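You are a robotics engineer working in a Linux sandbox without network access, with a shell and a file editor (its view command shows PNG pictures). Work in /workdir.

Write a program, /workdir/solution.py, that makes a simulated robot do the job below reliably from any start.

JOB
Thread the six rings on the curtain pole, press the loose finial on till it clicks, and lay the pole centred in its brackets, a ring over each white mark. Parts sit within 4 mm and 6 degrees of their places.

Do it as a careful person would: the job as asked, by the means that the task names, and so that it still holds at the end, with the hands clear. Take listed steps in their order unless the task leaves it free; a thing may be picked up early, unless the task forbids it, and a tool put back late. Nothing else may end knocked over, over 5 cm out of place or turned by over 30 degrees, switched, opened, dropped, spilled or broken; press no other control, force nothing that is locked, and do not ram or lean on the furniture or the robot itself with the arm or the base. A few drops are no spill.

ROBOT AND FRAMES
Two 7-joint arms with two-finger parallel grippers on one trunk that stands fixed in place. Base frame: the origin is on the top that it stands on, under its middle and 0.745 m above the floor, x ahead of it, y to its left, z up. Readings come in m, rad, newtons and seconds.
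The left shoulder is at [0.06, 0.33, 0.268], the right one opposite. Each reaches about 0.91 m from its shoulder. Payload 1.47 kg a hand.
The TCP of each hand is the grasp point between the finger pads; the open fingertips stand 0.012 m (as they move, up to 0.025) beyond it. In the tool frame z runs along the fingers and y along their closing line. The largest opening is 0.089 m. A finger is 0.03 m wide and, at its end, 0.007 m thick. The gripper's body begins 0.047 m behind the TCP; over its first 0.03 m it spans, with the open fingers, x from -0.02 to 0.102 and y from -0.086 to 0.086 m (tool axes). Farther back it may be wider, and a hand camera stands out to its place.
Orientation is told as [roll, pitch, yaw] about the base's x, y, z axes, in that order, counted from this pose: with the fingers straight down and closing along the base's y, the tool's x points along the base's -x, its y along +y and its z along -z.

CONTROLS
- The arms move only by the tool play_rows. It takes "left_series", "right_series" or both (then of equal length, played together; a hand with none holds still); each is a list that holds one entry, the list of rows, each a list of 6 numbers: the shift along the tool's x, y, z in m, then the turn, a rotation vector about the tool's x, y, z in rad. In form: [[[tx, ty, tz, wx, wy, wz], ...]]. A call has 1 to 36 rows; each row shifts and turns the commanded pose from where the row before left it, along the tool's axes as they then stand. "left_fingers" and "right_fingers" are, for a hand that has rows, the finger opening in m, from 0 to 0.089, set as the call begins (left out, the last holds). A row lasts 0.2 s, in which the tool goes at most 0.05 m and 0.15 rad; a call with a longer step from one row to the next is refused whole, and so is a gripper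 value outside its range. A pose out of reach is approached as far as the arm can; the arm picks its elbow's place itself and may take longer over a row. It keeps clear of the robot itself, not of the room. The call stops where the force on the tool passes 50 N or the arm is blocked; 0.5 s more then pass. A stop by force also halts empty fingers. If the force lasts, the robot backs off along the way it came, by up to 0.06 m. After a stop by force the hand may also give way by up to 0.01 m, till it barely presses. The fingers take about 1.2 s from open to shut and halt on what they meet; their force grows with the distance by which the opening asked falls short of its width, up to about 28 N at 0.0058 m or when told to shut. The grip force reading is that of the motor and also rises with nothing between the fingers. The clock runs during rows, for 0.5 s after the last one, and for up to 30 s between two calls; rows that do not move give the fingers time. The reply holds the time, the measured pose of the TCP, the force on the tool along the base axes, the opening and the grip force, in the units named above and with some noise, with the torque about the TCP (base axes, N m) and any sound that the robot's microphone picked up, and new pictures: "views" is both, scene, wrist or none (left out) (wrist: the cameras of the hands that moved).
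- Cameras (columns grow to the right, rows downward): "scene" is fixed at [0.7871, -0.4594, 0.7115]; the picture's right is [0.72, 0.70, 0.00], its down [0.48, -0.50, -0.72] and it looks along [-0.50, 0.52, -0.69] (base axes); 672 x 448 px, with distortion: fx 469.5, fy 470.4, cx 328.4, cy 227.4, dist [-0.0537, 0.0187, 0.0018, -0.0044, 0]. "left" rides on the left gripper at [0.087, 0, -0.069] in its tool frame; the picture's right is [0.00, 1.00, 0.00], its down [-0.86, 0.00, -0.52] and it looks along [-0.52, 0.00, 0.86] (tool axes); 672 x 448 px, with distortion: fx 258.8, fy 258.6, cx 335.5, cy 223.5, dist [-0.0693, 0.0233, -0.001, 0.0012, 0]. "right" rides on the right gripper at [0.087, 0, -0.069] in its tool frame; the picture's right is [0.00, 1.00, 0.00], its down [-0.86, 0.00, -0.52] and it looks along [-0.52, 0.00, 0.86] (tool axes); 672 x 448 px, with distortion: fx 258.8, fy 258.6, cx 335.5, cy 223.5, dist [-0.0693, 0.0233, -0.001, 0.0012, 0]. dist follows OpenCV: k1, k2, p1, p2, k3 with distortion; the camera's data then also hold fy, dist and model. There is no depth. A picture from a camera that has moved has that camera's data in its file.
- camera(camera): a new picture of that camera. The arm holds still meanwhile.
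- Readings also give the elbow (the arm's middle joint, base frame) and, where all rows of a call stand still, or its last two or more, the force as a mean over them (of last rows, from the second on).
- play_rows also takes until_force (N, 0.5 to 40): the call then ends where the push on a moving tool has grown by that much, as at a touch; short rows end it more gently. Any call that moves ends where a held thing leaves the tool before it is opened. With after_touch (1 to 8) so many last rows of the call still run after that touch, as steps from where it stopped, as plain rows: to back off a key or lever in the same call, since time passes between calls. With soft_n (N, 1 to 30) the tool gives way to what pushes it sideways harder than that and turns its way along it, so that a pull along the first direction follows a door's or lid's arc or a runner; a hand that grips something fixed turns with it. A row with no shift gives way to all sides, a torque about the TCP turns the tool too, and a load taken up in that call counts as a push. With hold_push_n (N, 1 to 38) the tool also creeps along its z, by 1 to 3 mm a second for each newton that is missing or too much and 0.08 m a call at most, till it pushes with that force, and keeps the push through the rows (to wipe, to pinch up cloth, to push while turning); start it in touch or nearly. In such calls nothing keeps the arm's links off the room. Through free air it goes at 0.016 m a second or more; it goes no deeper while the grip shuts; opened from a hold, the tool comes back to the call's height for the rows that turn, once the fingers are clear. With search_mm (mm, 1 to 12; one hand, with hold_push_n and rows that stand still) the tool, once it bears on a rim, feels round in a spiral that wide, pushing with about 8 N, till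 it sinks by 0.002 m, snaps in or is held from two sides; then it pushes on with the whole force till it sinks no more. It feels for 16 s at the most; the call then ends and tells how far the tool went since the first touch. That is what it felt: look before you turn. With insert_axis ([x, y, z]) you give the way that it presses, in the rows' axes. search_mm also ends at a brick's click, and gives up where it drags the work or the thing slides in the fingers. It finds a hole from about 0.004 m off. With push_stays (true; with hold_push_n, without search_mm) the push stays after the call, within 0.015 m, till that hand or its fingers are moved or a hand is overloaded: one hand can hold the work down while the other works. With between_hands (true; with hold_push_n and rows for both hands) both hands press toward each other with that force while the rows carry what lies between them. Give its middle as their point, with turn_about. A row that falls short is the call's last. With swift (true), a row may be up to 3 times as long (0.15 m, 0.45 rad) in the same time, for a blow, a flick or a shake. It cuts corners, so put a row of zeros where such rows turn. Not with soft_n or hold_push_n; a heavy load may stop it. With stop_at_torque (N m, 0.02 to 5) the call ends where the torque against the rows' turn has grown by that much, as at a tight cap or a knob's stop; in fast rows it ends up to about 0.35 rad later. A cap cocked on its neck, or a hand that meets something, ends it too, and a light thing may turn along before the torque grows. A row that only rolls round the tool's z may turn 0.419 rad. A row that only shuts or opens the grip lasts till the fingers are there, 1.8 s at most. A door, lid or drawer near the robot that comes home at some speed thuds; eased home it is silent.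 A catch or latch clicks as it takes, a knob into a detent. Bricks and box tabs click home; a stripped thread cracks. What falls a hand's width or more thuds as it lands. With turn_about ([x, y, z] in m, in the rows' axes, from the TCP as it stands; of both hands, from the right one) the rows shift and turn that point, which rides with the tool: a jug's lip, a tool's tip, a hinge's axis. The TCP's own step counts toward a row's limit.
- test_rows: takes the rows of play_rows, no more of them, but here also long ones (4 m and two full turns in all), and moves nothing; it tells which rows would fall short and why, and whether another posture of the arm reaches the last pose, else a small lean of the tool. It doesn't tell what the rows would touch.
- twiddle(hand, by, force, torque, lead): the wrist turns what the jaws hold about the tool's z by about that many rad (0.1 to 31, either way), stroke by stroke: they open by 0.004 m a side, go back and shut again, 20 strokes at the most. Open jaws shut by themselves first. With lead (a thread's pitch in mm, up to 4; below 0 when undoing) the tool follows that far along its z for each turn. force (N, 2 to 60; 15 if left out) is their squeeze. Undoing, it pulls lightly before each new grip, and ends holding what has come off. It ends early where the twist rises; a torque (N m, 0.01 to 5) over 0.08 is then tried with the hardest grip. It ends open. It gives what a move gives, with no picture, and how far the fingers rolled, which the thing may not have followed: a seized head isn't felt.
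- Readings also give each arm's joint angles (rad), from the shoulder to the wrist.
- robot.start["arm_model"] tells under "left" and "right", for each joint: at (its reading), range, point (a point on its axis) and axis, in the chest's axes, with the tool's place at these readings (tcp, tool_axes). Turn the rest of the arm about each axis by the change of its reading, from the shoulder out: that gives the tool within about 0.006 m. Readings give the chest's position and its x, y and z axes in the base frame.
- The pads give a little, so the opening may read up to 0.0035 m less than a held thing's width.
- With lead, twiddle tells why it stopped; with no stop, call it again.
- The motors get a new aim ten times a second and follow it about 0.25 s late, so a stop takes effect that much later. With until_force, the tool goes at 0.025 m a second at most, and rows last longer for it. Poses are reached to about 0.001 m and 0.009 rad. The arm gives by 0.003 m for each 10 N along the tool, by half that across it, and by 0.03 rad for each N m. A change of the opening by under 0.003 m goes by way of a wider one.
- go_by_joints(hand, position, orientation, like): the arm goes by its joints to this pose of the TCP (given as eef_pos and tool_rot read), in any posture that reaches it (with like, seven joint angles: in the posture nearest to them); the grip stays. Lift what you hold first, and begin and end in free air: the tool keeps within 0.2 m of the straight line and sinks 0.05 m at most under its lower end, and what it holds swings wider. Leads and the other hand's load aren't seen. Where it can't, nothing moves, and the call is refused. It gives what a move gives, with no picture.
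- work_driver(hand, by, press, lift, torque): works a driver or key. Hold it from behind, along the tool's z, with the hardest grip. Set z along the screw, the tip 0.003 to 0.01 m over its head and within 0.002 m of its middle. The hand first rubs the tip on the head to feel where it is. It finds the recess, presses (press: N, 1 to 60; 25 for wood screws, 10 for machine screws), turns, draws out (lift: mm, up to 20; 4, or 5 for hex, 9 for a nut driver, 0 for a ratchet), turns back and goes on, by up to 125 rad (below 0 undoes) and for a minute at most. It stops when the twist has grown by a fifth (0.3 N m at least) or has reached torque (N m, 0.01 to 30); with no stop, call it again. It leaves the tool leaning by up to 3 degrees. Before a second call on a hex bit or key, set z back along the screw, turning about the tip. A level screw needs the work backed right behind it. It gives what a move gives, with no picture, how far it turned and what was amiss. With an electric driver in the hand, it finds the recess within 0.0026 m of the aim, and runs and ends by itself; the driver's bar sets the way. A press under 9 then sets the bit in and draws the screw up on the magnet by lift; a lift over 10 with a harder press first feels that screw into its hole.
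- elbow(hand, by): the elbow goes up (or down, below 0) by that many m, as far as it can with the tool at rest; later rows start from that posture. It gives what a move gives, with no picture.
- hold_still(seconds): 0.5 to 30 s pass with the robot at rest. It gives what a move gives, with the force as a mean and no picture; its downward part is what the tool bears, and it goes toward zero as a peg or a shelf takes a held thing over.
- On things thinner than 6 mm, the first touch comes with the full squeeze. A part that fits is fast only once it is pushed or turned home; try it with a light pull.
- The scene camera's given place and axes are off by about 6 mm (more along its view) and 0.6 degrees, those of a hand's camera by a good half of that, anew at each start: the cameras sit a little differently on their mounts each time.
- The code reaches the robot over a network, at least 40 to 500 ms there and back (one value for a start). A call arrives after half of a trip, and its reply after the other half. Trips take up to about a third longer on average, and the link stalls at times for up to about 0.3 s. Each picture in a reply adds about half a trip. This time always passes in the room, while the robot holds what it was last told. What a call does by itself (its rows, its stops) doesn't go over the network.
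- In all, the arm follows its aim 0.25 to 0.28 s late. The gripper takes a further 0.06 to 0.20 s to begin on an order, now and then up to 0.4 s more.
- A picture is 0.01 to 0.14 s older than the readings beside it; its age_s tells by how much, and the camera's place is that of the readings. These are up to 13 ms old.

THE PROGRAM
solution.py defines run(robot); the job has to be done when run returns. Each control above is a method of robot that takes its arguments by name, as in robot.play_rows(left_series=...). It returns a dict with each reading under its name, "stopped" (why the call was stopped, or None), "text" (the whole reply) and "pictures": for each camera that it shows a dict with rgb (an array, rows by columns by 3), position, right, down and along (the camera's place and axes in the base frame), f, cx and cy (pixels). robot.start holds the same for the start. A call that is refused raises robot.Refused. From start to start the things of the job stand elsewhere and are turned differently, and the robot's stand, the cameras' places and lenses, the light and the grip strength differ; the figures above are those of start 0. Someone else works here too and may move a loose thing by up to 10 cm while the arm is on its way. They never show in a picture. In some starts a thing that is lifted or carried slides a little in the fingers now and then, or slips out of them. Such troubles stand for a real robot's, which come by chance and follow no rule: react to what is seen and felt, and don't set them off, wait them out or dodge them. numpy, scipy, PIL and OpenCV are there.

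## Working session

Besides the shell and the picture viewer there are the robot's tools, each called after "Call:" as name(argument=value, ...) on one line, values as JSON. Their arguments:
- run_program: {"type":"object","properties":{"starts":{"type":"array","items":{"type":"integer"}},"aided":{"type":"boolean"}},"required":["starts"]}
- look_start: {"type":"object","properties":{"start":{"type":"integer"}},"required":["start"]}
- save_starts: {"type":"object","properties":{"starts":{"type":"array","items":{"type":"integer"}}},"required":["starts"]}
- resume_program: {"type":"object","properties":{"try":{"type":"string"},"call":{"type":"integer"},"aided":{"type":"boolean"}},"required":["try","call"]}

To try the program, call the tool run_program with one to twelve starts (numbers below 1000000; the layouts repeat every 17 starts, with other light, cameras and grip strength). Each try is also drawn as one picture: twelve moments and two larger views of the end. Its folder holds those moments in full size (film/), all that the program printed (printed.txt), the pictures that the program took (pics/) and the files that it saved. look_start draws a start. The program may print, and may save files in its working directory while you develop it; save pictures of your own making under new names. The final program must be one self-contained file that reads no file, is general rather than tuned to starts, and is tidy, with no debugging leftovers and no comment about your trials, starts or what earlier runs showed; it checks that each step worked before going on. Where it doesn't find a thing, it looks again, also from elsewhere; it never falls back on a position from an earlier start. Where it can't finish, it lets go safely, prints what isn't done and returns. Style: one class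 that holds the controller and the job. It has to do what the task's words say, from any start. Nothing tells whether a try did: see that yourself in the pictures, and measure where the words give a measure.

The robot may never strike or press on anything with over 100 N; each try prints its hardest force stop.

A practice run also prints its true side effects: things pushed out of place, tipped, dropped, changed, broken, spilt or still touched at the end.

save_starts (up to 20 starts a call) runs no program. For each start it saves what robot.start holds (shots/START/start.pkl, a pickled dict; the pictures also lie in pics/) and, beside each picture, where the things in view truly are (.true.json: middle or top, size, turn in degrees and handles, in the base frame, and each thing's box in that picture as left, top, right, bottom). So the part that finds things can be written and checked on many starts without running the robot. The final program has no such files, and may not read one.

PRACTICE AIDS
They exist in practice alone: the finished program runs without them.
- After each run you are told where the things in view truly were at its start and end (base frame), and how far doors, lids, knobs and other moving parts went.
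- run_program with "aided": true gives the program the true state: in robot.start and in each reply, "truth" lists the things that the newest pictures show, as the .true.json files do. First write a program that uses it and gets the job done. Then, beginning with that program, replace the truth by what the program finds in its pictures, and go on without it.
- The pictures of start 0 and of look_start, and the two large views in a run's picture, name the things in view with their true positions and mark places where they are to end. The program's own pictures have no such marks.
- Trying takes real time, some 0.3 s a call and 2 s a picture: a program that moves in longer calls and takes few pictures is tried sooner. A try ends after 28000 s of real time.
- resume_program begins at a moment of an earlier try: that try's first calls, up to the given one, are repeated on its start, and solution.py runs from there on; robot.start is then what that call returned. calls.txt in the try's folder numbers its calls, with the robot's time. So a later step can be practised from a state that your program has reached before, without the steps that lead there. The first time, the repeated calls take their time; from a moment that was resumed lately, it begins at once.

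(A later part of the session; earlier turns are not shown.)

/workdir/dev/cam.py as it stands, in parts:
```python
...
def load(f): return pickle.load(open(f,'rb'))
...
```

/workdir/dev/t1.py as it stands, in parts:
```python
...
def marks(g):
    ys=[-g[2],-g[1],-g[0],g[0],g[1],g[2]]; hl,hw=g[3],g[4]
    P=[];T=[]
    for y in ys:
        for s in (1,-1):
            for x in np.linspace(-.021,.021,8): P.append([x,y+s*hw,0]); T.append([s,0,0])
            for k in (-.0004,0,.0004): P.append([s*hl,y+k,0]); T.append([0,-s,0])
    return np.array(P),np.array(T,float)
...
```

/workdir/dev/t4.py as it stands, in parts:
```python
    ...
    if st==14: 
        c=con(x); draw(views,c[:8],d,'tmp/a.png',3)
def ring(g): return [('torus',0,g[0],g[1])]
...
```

```bash
cd /workdir && cat > dev/p1.py <<'E'
"""Thread six rings on a curtain pole, press its finial on and lay it centred in its brackets.

The left hand spears the row of rings with the pole and holds it while the right hand presses
the finial on. The right hand then spreads the rings over the marks. All places come from the
wrist cameras, which are first calibrated on the batten's marks. Lengths are in metres.
"""
from types import SimpleNamespace

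import cv2
import numpy as np
from scipy.spatial.transform import Rotation

X, Y, Z = np.eye(3)
DEG = np.pi / 180

# The robot.
LEFT, RIGHT = 'left', 'right'
SIDE = {LEFT: 1, RIGHT: -1}
SHOULDER = np.array([0.06, 0.33, 0.268])
DOWN = np.diag([-1.0, 1.0, -1.0])
CAMERA = np.array([0.087, 0.0, -0.069])
OPEN = 0.089
FINGERTIP = 0.025

# The board and the batten. Places along the batten count from its middle.
BOARD_TOP = 0.009
MARK_TOP = 0.0275
MARKS = np.array([-0.175, -0.09, -0.03, 0.03, 0.09, 0.175])
FORK = 0.15
SEAT = 0.075
RACK = 0.042 * (np.arange(6) - 2.5)

# The parts, as rods (from, to, radius), balls (at, radius) and tori (at, radius, tube) on an axis.
# The pole's axis points from its middle to the tip, the finial's from its ball to its mouth.
TIP, COLLAR, BALL = 0.21, 0.192, 0.231
MOUTH, SOCKET = BALL - COLLAR, TIP - COLLAR
POLE_RADIUS, BALL_RADIUS, RING_RADIUS, TUBE, EYELET = 0.008, 0.017, 0.018, 0.0035, 0.0255
SAG = RING_RADIUS - TUBE - POLE_RADIUS
RING = [('torus', 0, RING_RADIUS, TUBE)]
BEAD = [('ball', 0, BALL_RADIUS)]
SHAFT = [('rod', -COLLAR, COLLAR, POLE_RADIUS)]
BARE_END = [('rod', COLLAR, TIP - 0.002, POLE_RADIUS), ('torus', TIP, POLE_RADIUS - 0.0005, 0)]
FINIAL = BEAD + [('rod', 0.023, MOUTH - 0.002, 0.0115), ('torus', MOUTH, 0.0113, 0)]
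FIXED_END, CAPPED_END = ([('ball', s * BALL, BALL_RADIUS), ('torus', s * COLLAR, 0.0113, 0),
                          ('rod', s * (COLLAR + 0.002), s * (TIP - 0.002), 0.0115)] for s in (-1, 1))

# The patch of table that is searched, as a top view.
CELL = 0.003
GRID = np.stack(np.meshgrid(np.arange(0, 0.8, CELL), np.arange(-0.9, 0.7, CELL), [0], indexing='ij'), -1)[:, :, 0]


# ---------------------------------------------------------------- geometry

def vec(*values):
    return np.array(values, float)


def norm(v):
    return np.linalg.norm(v, axis=-1)


def unit(v):
    return v / (norm(v)[..., None] + 1e-12)


def turn(rotvec):
    return Rotation.from_rotvec(rotvec).as_matrix()


def angle_of(matrix):
    return Rotation.from_matrix(matrix).magnitude()


def wrap(angle):
    return (angle + np.pi) % (2 * np.pi) - np.pi


def frame(axis, up=None):
    """Axes whose first is the given one and whose third lies toward up."""
    if up is None:
        up = Z if abs(axis[2]) < 0.9 else X
    side = unit(np.cross(up, axis))
    return np.column_stack([axis, side, np.cross(axis, side)])


def circle(axis, count):
    """Radial and tangential unit vectors round an axis."""
    angle = np.linspace(0, 2 * np.pi, count, endpoint=False)[:, None]
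    _, a, b = frame(axis).T
    return a * np.cos(angle) + b * np.sin(angle), b * np.cos(angle) - a * np.sin(angle)


def body(origin, axis):
    """The place of a part that is round about one axis."""
    return SimpleNamespace(origin=np.asarray(origin, float), axis=unit(np.asarray(axis, float)))


def facing(yaw, pitch=0.0):
    """Tool axes for a yaw and a lean of the fingers toward the camera's side, in degrees."""
    return turn(Z * yaw * DEG) @ turn(Y * pitch * DEG) @ DOWN


def yaw_and_lean(hand, position, axes):
    """Split tool axes into a lean and a yaw that is counted within the range of the wrist."""
    _, _, qz, qw = Rotation.from_matrix(axes @ DOWN).as_quat()
    bearing = np.arctan2(position[1] - SIDE[hand] * SHOULDER[1], position[0] - SHOULDER[0])
    yaw = bearing + (2 * np.arctan2(qz, qw) - bearing) % (2 * np.pi)
    return yaw, Rotation.from_matrix(turn(-Z * yaw) @ axes @ DOWN).as_rotvec(), yaw - bearing


# ---------------------------------------------------------------- pictures

def ramp(values, low, high):
    return np.clip((values - low) / (high - low), 0, 1).astype(np.float32)


def colour_maps(rgb):
    """How much each pixel looks like brass, ring wood or a white mark, with the blue board as reference."""
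    log = np.log(cv2.GaussianBlur(rgb, (0, 0), 0.6) + 4)
    red, blue = log[..., 0] - log[..., 1], log[..., 2] - log[..., 1]
    bright = rgb[..., 1] > 80
    board = bright & (red < np.percentile(red[bright], 3) + 0.08)
    return red, blue, vec(np.median(red[board]), np.median(blue[board])), log[..., 2]


def make_view(camera, picture, balance=None):
    rgb = picture['rgb'].astype(np.float32)
    red, blue, own, low = colour_maps(rgb)
    balance = own if balance is None else balance
    red, blue = red - balance[0], blue - balance[1]
    maps = dict(brass=ramp(-blue - 1.6 * np.maximum(red - 0.4, 0), 0.65, 0.95),
                wood=ramp(red + 0.25 * (blue + 0.55), 0.47, 0.62),
                white=ramp(cv2.morphologyEx(low, cv2.MORPH_TOPHAT, np.ones((15, 15), np.uint8)), 0.3, 1.3))
    return SimpleNamespace(camera=camera, rgb=rgb, maps=maps, balance=own, eye=vec(*picture['position']),
                           axes=np.column_stack([picture['right'], picture['down'], picture['along']]),
                           focal=vec(picture['f'], picture.get('fy', picture['f'])),
                           centre=vec(picture['cx'], picture['cy']), dist=picture.get('dist', np.zeros(5)))


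def remounted(view, error):
    """The view with its camera shifted and turned by six numbers in its own axes."""
    return SimpleNamespace(**{**vars(view), 'eye': view.eye + view.axes @ error[:3],
                              'axes': view.axes @ turn(error[3:])})


def project(view, points):
    local = (points - view.eye) @ view.axes
    depth = np.maximum(local[..., 2], 1e-3)
    x, y = np.clip(local[..., 0] / depth, -3, 3), np.clip(local[..., 1] / depth, -3, 3)
    k1, k2, p1, p2, k3 = view.dist
    r2 = x * x + y * y
    gain = np.maximum(1 + r2 * (k1 + r2 * (k2 + r2 * k3)), 0.7)
    return view.centre + view.focal * np.stack([x * gain + 2 * p1 * x * y + p2 * (r2 + 2 * x * x),
                                                y * gain + 2 * p2 * x * y + p1 * (r2 + 2 * y * y)], -1)


def in_picture(view, pixels):
    return np.all((pixels >= 3) & (pixels <= vec(*view.rgb.shape[1::-1]) - 4), -1)


def sample(image, pixels):
    pixels = pixels.astype(np.float32)
    return cv2.remap(image, pixels[..., 0], pixels[..., 1], cv2.INTER_LINEAR)


def without(view, points, radii):
    """The view with the brass at these points blanked."""
    brass = view.maps['brass'].copy()
    depth = (points - view.eye) @ view.axes[:, 2]
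    sizes = view.focal[0] * radii * norm(points - view.eye) / np.maximum(depth, 0.02) ** 2
    pixels = project(view, points)
    for pixel, size in zip(pixels[in_picture(view, pixels)], sizes[in_picture(view, pixels)]):
        cv2.circle(brass, (int(pixel[0]), int(pixel[1])), int(size) + 1, 0, -1)
    return SimpleNamespace(**{**vars(view), 'maps': {**view.maps, 'brass': brass}})


def match(view, colour, height, inside, outside, step=2):
    """Find a flat pattern of points in the view: its score, middle and heading (within 90 degrees of x)."""
    top = cv2.GaussianBlur(sample(view.maps[colour], project(view, GRID + height * Z)), (0, 0), 0.6)
    points = np.array(inside + outside) / CELL
    weights = np.r_[np.full(len(inside), 1 / len(inside)), np.full(len(outside), -1 / len(outside))]
    half = int(norm(points).max()) + 1
    best = (-np.inf, None, None)
    for heading in np.arange(-90, 90, step) * DEG:
        kernel = np.zeros((2 * half + 1, 2 * half + 1), np.float32)
        np.add.at(kernel, tuple(np.round(turn(Z * heading)[:2, :2] @ points.T).astype(int) + half), weights)
        scores = cv2.filter2D(top, -1, kernel, borderType=cv2.BORDER_CONSTANT)
        if scores.max() > best[0]:
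            best = (scores.max(), GRID[np.unravel_index(scores.argmax(), scores.shape)] + height * Z, heading)
    return best


# ---------------------------------------------------------------- outlines

def outline(eye, centres, tangents, radius):
    """Where a tube through these centres ends as seen from the eye, and the outward normals there."""
    toward = eye - centres
    toward = toward - tangents * (toward * tangents).sum(-1, keepdims=True)
    lean = np.minimum(radius / norm(toward), 1)[..., None]
    normals = unit(toward) * lean + np.cross(tangents, unit(toward)) * np.sqrt(1 - lean ** 2)
    return centres + radius * normals, normals


def silhouette(eye, origin, axis, shape):
    """Outline points and normals of a shape; origin may be a stack of places."""
    parts = []
    for kind, at, *size in shape:
        centre = origin[..., None, :] + at * axis
        if kind == 'rod':
            steps = np.linspace(0, size[0] - at, int(abs(size[0] - at) / 0.003) + 2)[:, None]
            parts += [outline(eye, centre + steps * axis, sense * axis, size[1]) for sense in (1, -1)]
        elif kind == 'ball':
            tangents = circle(unit(eye - centre.reshape(-1, 3).mean(0)), 48)[1]
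            parts.append(outline(eye, centre, tangents, size[0]))
        else:
            radial, tangents = circle(axis, 32)
            tangents = tangents * np.sign((eye - centre) @ axis)[..., None]
            parts += [outline(eye, centre + size[0] * radial, sense * tangents, size[1])
                      for sense in ((1, -1) if size[1] else (1,))]
    return tuple(np.concatenate(part, -2) for part in zip(*parts))


def contrast(views, colour, shape, origins, axis):
    """For each origin, how much more of the colour lies just inside the shape's outline than just outside."""
    total, count = 0, 0
    for view in views:
        points, normals = silhouette(view.eye, np.reshape(origins, (-1, 3)), axis, shape)
        inner, outer = project(view, points - 0.003 * normals), project(view, points + 0.002 * normals)
        seen = in_picture(view, inner) & in_picture(view, outer)
        total = total + ((sample(view.maps[colour], inner) - sample(view.maps[colour], outer)) * seen).sum(1)
        count = count + seen.sum(1)
    return total / np.maximum(count, 0.3 * len(views) * points.shape[1])


def best_place(views, colour, shape, origins, axes):
    """The body with the highest contrast among these origins and axes, and that contrast."""
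    origins = np.reshape(origins, (-1, 3))
    scores = np.array([contrast(views, colour, shape, origins, axis) for axis in axes])
    i, k = np.unravel_index(scores.argmax(), scores.shape)
    return body(origins[k], axes[i]), scores[i, k]


def find_edges(view, pixels, normals, colour, span):
    """Along each normal, the offset of the edge where the colour ends, and how sure it is."""
    steps = np.arange(-span - 2, span + 2.01, 0.5)
    at = pixels[:, None] + steps[:, None] * normals[:, None]
    rgb, like = sample(view.rgb, at), sample(view.maps[colour], at)
    slope = norm(rgb[:, 2:] - rgb[:, :-2])
    slope = (slope[:, :-2] + 2 * slope[:, 1:-1] + slope[:, 2:]) / 4
    fall, steps = np.maximum(like[:, :-8] - like[:, 8:], 0), steps[4:-4]
    best = (np.sqrt(slope[:, 2:-2]) * fall * np.exp(-0.5 * (steps / span) ** 2)).argmax(1)
    rows = np.arange(len(pixels))
    peak = slope[rows[:, None], best[:, None] + np.arange(5)]
    peak = np.maximum(peak - 0.5 * peak.max(1, keepdims=True), 0) + 1e-6
    offsets = steps[best] + peak @ np.linspace(-1, 1, 5) / peak.sum(1)
    return offsets, ramp(fall[rows, best], 0.2, 0.6) * in_picture(view, pixels)


def adjust(outlines, sigma, colour, spans):
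    """Fit corrections x, each expected within its sigma, so that outlines(x) lie on edges of the colour.

    outlines(x) lists (view, points, normals). Returns x and the share of points in sight that met an edge.
    """
    def pixels(scaled):
        return np.vstack([project(view, points) for view, points, _ in outlines(scaled * sigma)])

    sigma = np.asarray(sigma, float)
    x, ones = np.zeros(len(sigma)), np.eye(len(sigma))
    for span in spans:
        edges, normals, in_sight = [], [], 0
        for view, points, planes in outlines(x * sigma):
            at = project(view, points)
            normals.append(unit((planes @ view.axes)[:, :2]))
            edges.append(find_edges(view, at, normals[-1], colour, span))
            in_sight += in_picture(view, at).sum()
        (offsets, sure), normals, base = np.hstack(edges), np.vstack(normals), pixels(x)
        slopes = np.column_stack([((pixels(x + 1e-3 * one) - base) * normals).sum(1) / 1e-3 for one in ones])
        step = np.zeros(len(x))
        for scale in np.geomspace(2 * span, max(1.0, span / 4), 6):
            weighted = slopes.T * sure / (1 + ((offsets - slopes @ step) / scale) ** 2) ** 2
            step = np.linalg.solve(weighted @ slopes + ones, weighted @ offsets - x)
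        x += step
    return x * sigma, ((sure > 0.3) & (np.abs(offsets - slopes @ step) < 1.2)).sum() / max(in_sight, 20)


def refine(views, colour, shape, guess, shift, tilt, spans, axes=None):
    """Fit a body's outline. shift (along these axes) and tilt (sideways, up) say how far off the guess may be."""
    own = frame(guess.axis, None if axes is None else axes[:, 2])
    axes = own if axes is None else axes
    inset = 0.0005 if colour == 'brass' else 0.0

    def placed(x):
        return body(guess.origin + axes @ x[:3], guess.axis + own[:, 1:] @ x[3:5])

    def outlines(x):
        part = placed(x)
        found = [(view, *silhouette(view.eye, part.origin, part.axis, shape)) for view in views]
        return [(view, points - (inset + x[5]) * normals, normals) for view, points, normals in found]

    x, support = adjust(outlines, [*np.broadcast_to(shift, 3), *np.broadcast_to(tilt, 2), 0.0002], colour, spans)
    return placed(x), support


# ---------------------------------------------------------------- the things of the job

def see_batten(view):
    """The batten's rough middle and heading, from its marks."""
    across = np.linspace(-0.02, 0.02, 5)
    score, middle, heading = match(view, 'white', MARK_TOP, [(x, y) for y in MARKS for x in across],
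                                   [(x, y + d) for y in MARKS for x in across for d in (-0.012, 0.012)])
    return vec(*middle[:2], heading) if score > 0.25 else None


def fit_batten(views, batten, spans, calibrate=()):
    """Refine the batten's x, y and heading, and with them the mounts of the cameras that are named."""
    edge = [(x, 0.002 * s, -s, 0) for s in (1, -1) for x in np.linspace(-0.021, 0.021, 8)]
    edge += [(0.025 * s, y, 0, s) for s in (1, -1) for y in (-0.0004, 0, 0.0004)]
    points = np.array([(x, y + mark, MARK_TOP) for mark in MARKS for x, y, _, _ in edge])
    tangents = np.array([(tx, ty, 0) for _ in MARKS for _, _, tx, ty in edge], float)

    def mounts(x):
        return dict(zip(calibrate, x[3:].reshape(-1, 6)))

    def outlines(x):
        axes = turn(Z * (batten[2] + x[2]))
        placed = points @ axes.T + vec(*(batten + x)[:2], 0) if len(x) == 3 else \
            points @ axes.T + vec(*(batten + x[:3])[:2], 0)
        seen = [remounted(view, mounts(x).get(view.camera, np.zeros(6))) for view in views]
        return [(view, *outline(view.eye, placed, tangents @ axes.T, 0.0)) for view in seen]

    x, support = adjust(outlines, [0.01, 0.01, 0.03] + ([0.003] * 3 + [0.008] * 3) * len(calibrate), 'white', spans)
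    return batten + x[:3], mounts(x), support


def see_rack(view):
    """The rough place of the row of rings."""
    across = np.linspace(-0.012, 0.012, 5)
    score, middle, heading = match(view, 'wood', BOARD_TOP + 1.8 * RING_RADIUS, [(x, y) for x in RACK for y in across],
                                   [(x + d, y) for x in RACK for y in across for d in (-0.021, 0.021)], 3)
    return body((*middle[:2], BOARD_TOP + RING_RADIUS + TUBE), turn(Z * heading) @ X) if score > 0.25 else None


def fit_rack(views, guess):
    """The row of standing rings, and how many of them are seen in it."""
    shape = [('torus', at, RING_RADIUS, TUBE) for at in RACK]
    steps = np.arange(-0.012, 0.0121, 0.002)
    rack, _ = best_place(views, 'wood', shape, [guess.origin + (x, y, 0) for x in steps for y in steps], [guess.axis])
    rack, _ = refine(views, 'wood', shape, rack, (0.003, 0.003, 1e-5), (0.03, 1e-5), (4, 3, 2))
    return rack, contrast(views, 'wood', RING, rack.origin + RACK[:, None] * rack.axis, rack.axis)


def see_pole(view, height):
    """The pole's rough middle and line."""
    along = np.arange(-0.21, 0.211, 0.01)
    score, middle, heading = match(view, 'brass', height, [(0, y) for y in along],
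                                   [(x, y) for y in along for x in (-0.024, 0.024)])
    return body(middle, turn(Z * heading) @ Y) if score > 0.3 else None


def fit_pole(views, guess, far_end):
    """The pole near a rough line: first two stretches of its shaft, then its ends. None if it isn't there."""
    side = frame(guess.axis)[:, 1]
    stretches = []
    for at in (-0.11, 0.11):
        origins = [(guess.origin + at * guess.axis + x * side) * (1, 1, 0) + z * Z
                   for x in np.arange(-0.051, 0.052, 0.003) for z in np.arange(0.014, 0.11, 0.003)]
        stretches.append(best_place(views, 'brass', [('rod', -0.05, 0.05, POLE_RADIUS)], origins, [guess.axis])[0])
    line = body((stretches[0].origin + stretches[1].origin) / 2, stretches[1].origin - stretches[0].origin)
    line, _ = refine(views, 'brass', SHAFT, line, (1e-5, 0.005, 0.005), 0.05, (8, 4, 2))
    origins = line.origin + np.arange(-0.1, 0.1, 0.002)[:, None] * line.axis
    senses = (1,) if far_end is CAPPED_END else (1, -1)
    pole, score = best_place(views, 'brass', FIXED_END + far_end, origins, [s * line.axis for s in senses])
    pole, support = refine(views, 'brass', SHAFT + FIXED_END + far_end, pole, 0.003, 0.02, (4, 2, 2))
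    return pole, score, support


def fit_rings(views, pole):
    """The rings on the pole, from its fixed finial to its tip."""
    places = np.arange(-COLLAR, TIP, 0.0015)
    origins = pole.origin + places[:, None] * pole.axis
    origins[:, 2] = np.maximum(origins[:, 2] - SAG, BOARD_TOP + RING_RADIUS + TUBE)
    axes = [turn(Z * skew * DEG) @ pole.axis for skew in (0, -15, 15, -30, 30)]
    scores = np.array([contrast(views, 'wood', RING, origins, axis) for axis in axes])
    rings = []
    while len(rings) < len(MARKS) and scores.max() > 0.15:
        i, k = np.unravel_index(scores.argmax(), scores.shape)
        ring, support = refine(views, 'wood', RING, body(origins[k], axes[i]), (0.003, 0.001, 0.001), 0.2, (4, 3, 2, 2))
        ring.place = (ring.origin - pole.origin) @ pole.axis
        ring.score, ring.support = scores.max(), support
        rings.append(ring)
        scores[:, np.abs(places - places[k]) < 1.8 * TUBE] = 0
    return sorted(rings, key=lambda ring: ring.place)


def eyelet_angle(views, pole, ring):
    """How far the ring is rolled about the pole's axis from hanging with its eyelet down."""
    _, side, up = frame(ring.axis).T
    angles = np.arange(-180, 180, 1.5) * DEG
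    centres = ring.origin + EYELET * (np.sin(angles)[:, None] * side - np.cos(angles)[:, None] * up)
    radial = circle(ring.axis, 16)[0]
    total, count = 0, 0
    for view in views:
        wire, beside = (sample(view.maps['brass'], project(view, centres[:, None] + radius * radial)).mean(1)
                        for radius in (0.0033, 0.0065))
        off_pole = np.abs(unit(np.cross(pole.axis, centres - view.eye)) @ (pole.origin - view.eye)) > 0.013
        seen = off_pole & in_picture(view, project(view, centres))
        total, count = total + (wire - beside) * seen, count + seen
    scores = total / np.maximum(count, 1)
    return angles[scores.argmax()], scores.max()


def see_finial(view):
    """The rough place of the most compact patch of brass."""
    radial = circle(Z, 12)[0][:, :2]
    score, middle, _ = match(view, 'brass', 0.04, [p for r in (0.005, 0.012) for p in r * radial],
                             list(0.034 * radial), 180)
    return middle if score > 0.35 else None


def fit_finial(views, guess):
    """The finial, standing or lying, near a rough place."""
    steps = np.arange(-0.045, 0.046, 0.003)
    origins = [(guess[0] + x, guess[1] + y, z) for x in steps for y in steps for z in np.arange(0.017, 0.07, 0.004)]
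    ball, score = best_place(views, 'brass', BEAD, origins, [Z])
    ball, _ = refine(views, 'brass', BEAD, ball, 0.004, 1e-5, (5, 3, 2))
    if ball.origin[2] > MOUTH - 0.004:
        axes, tilt = [-Z], 1e-5
    else:
        axes, tilt = [unit(way - dip * Z) for way in circle(Z, 60)[0] for dip in (0.15, 0.4, -0.1)], 0.1
    finial, score2 = best_place(views, 'brass', FINIAL[1:], ball.origin, axes)
    finial, support = refine(views, 'brass', FINIAL, finial, 0.002, tilt, (4, 2, 2))
    return finial, score, score2, support
E
cat > dev/t5.py <<'E'
import sys,pickle,time,json,glob; sys.path.insert(0,'dev')
from p1 import *
np.set_printoptions(precision=1,suppress=True,linewidth=200)
CAL={14:([-1.45,.4,5.35,2.05,-6.59,.14],[-.87,4.51,3.48,-3.89,-.12,-.51]),10:([-.13,-4.37,-3.66,.42,-1.89,4.11],[3.05,.49,-.19,-1.2,6.71,-.1]),0:([-.21,4.12,-4.15,-2.86,-1.48,-1.3],[-2.16,-.68,-2.25,1.86,-3.69,1.67]),15:([-2.15,.18,6.55,-1.83,2.28,-1.41],[.62,-2.33,1.19,-.16,-3.43,5.14])}
BAT={14:(.295,-.14),10:(.345,-.14),0:(.295,-.09),15:(.395,-.14)}
def cv(st,n):
    h=n.split('_')[0]; return remounted(make_view(h,pickle.load(open(f'runs/014_start{st}/{n}.pkl','rb'))),vec(*CAL[st][h=='right'])*1e-3)
if __name__=='__main__':
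  for st,b in BAT.items():
    B=vec(*b,0); t=time.time()
    print(st,'balance',[ (cv(st,n).balance*100) for n in ('right_A','right_B','right_fin1','right_pole','left_A','left_rack2')])
    print(' batten',(see_batten(cv(st,'right_pole'))-B)*1e3,time.time()-t)
    r=see_rack(cv(st,'left_park')); print(' rack',(r.origin-B)*1e3,r.axis*1e3)
    r,c=fit_rack([cv(st,n) for n in('left_rack1','left_rack2')],r); print(' rack',(r.origin-B)*1e3,r.axis*1e3,c*100)
    p=see_pole(cv(st,'left_pole'),.035); print(' pole',(p.origin-B)*1e3,p.axis*1e3)
    p,s,u=fit_pole([cv(st,n) for n in('left_pole','left_park','right_park')],p,BARE_END); print(' pole',(p.origin-B)*1e3,p.axis*1e3,s,u)
    pts=np.array([p.origin+a*p.axis for a in np.arange(-.24,.211,.01)]+[B+(0,y,z) for y in(-.15,.15) for z in(.03,.05,.07,.085)]); rad=np.where(np.arange(len(pts))<6,.02,.012); rad[-8:]=.02
    f=see_finial(without(cv(st,'right_park'),pts,rad)); print(' fin',f if f is None else (f-B)*1e3)
    if f is not None:
        f,*s=fit_finial([without(cv(st,n),pts,rad) for n in('right_fin1','right_fin2')],f); print(' fin',(f.origin-B)*1e3,f.axis*1e3,s,time.time()-t)
E
python3 dev/t5.py
```

```text
14 balance [array([-15. ,  -3.5]), array([-15.3,  -3.5]), array([-15.1,  -4. ]), array([-15.1,  -4.1]), array([-14.5, -22.8]), array([-14.3, -22.6])]
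 batten [ 2. -1.  0.] 0.48259568214416504
 rack [ 50.  332.   30.5] [998.6  52.3   0. ]
 rack [ 49.4 329.3  30.5] [1000.     0.8   -0. ] [67.2 56.7 56.2 62.1 63.6 50.5]
 pole [137.  -1.  35.] [   0. 1000.    0.]
 pole [136.   -0.8  37.3] [  -0.3 1000.    -2.4] 0.7620050181513247 0.9119669876203577
 fin [ 113. -367.   40.]
 fin [ 113.4 -368.7   49.8] [    0.    -0. -1000.] [np.float64(0.945491631825765), np.float64(0.06218941645188765), np.float64(0.5434782608695652)] 2.029926061630249
10 balance [array([-17.5,  -2.5]), array([-17.8,  -2.5]), array([-17.7,  -2.9]), array([-17.7,  -2.8]), array([-14. ,  -3.1]), array([-13.8,  -3. ])]
 batten [ 0. -1.  0.] 0.4540083408355713
 rack [ 48.  332.   30.5] [1000.    0.    0.]
 rack [ 49.7 330.3  30.5] [1000.     2.4   -0. ] [74.7 59.1 58.  60.5 54.8 48.5]
 pole [138. -16.  35.] [   0. 1000.    0.]
 pole [137.2 -14.5  43.8] [ 16.5 997.7  66.1] 0.37654594012669157 0.6402877697841727
 fin [  57. -427.   40.]
 fin [  56.1 -432.1   16.3] [  28.2  991.8 -124.8] [np.float64(0.8815547625223795), np.float64(0.5865760283036665), np.float64(0.782608695652174)] 2.032057285308838
0 balance [array([-19.4,  -2.4]), array([-19.7,  -2.4]), array([-19.5,  -2.4]), array([-19.4,  -2.8]), array([-20.1,  -3.3]), array([-20. ,  -3.2])]
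 batten [2. 0. 0.] 0.45353078842163086
 rack [ 50.  330.   30.5] [1000.    0.    0.]
 rack [ 49.4 329.3  30.5] [1000.    2.   -0.] [37.7 54.9 59.3 58.8 45.1 69.1]
 pole [137.   0.  35.] [   0. 1000.    0.]
 pole [136.1  -0.4  38. ] [   1.  1000.     3.3] 0.7065581169681273 0.9036144578313253
 fin [-91. -54.  40.]
 fin [-85.6 -59.5  46.5] [    0.    -0. -1000.] [np.float64(0.7468446095784506), np.float64(0.0776199535890059), np.float64(0.3423913043478261)] 1.8897066116333008
15 balance [array([-15.2,  -4.6]), array([-15.8,  -4.6]), array([-15.5,  -5. ]), array([-15.4,  -4.8]), array([-15.2,  -3.7]), array([-15.1,  -3.7])]
 batten [ 1. -1.  0.] 0.445645809173584
 rack [ 49.  338.   30.5] [998.6  52.3   0. ]
 rack [ 49.4 329.9  30.5] [1000.     1.7    0. ] [68.8 62.6 67.1 60.7 65.  50.4]
 pole [139. -22.  35.] [   0. 1000.    0.]
 pole [136.   -2.8  36.8] [  1.4 999.9  12.2] 0.6145717233851336 0.9120603015075377
 fin [  16. -460.   40.]
 fin [  16.7 -462.2   39.3] [    0.    -0. -1000.] [np.float64(0.9274082183837891), np.float64(0.25438219850713556), np.float64(0.6413043478260869)] 1.9241564273834229
```

```bash
cd /workdir && cat > dev/t6.py <<'E'
from t5 import *
st=10;B=vec(*BAT[st],0)
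views=[cv(st,n) for n in('left_pole','left_park','right_park')]
print([v.eye*1e3 for v in views],[v.balance*100 for v in views])
guess=see_pole(views[0],.035); side=frame(guess.axis)[:,1]
for at in (-0.11, 0.11):
    origins = [(guess.origin + at * guess.axis + x * side) * (1, 1, 0) + z * Z for x in np.arange(-0.051, 0.052, 0.003) for z in np.arange(0.014, 0.11, 0.003)]
    b,s=best_place(views, 'brass', [('rod', -0.05, 0.05, POLE_RADIUS)], origins, [guess.axis]); print((b.origin-B)*1e3,s)
cv2.imwrite('tmp/a.png',np.vstack([np.hstack([v.rgb[...,::-1] for v in views]),np.hstack([np.repeat(v.maps['brass'][...,None]*255,3,2) for v in views])]))
E
python3 dev/t6.py
```

```text
[array([ 549.7, -138.7,  323.1]), array([451.5, 300.7, 351.8]), array([ 416.4, -503.2,  349.9])] [array([-14. ,  -3.3]), array([-13.8,  -3.1]), array([-17.7,  -2.7])]
[ 138. -126.   47.] 0.9962685721261161
[144.  94.  71.] 0.9717559814453125[ WARN:0@0.918] global loadsave.cpp:1063 imwrite_ Unsupported depth image for selected encoder is fallbacked to CV_8U.
```

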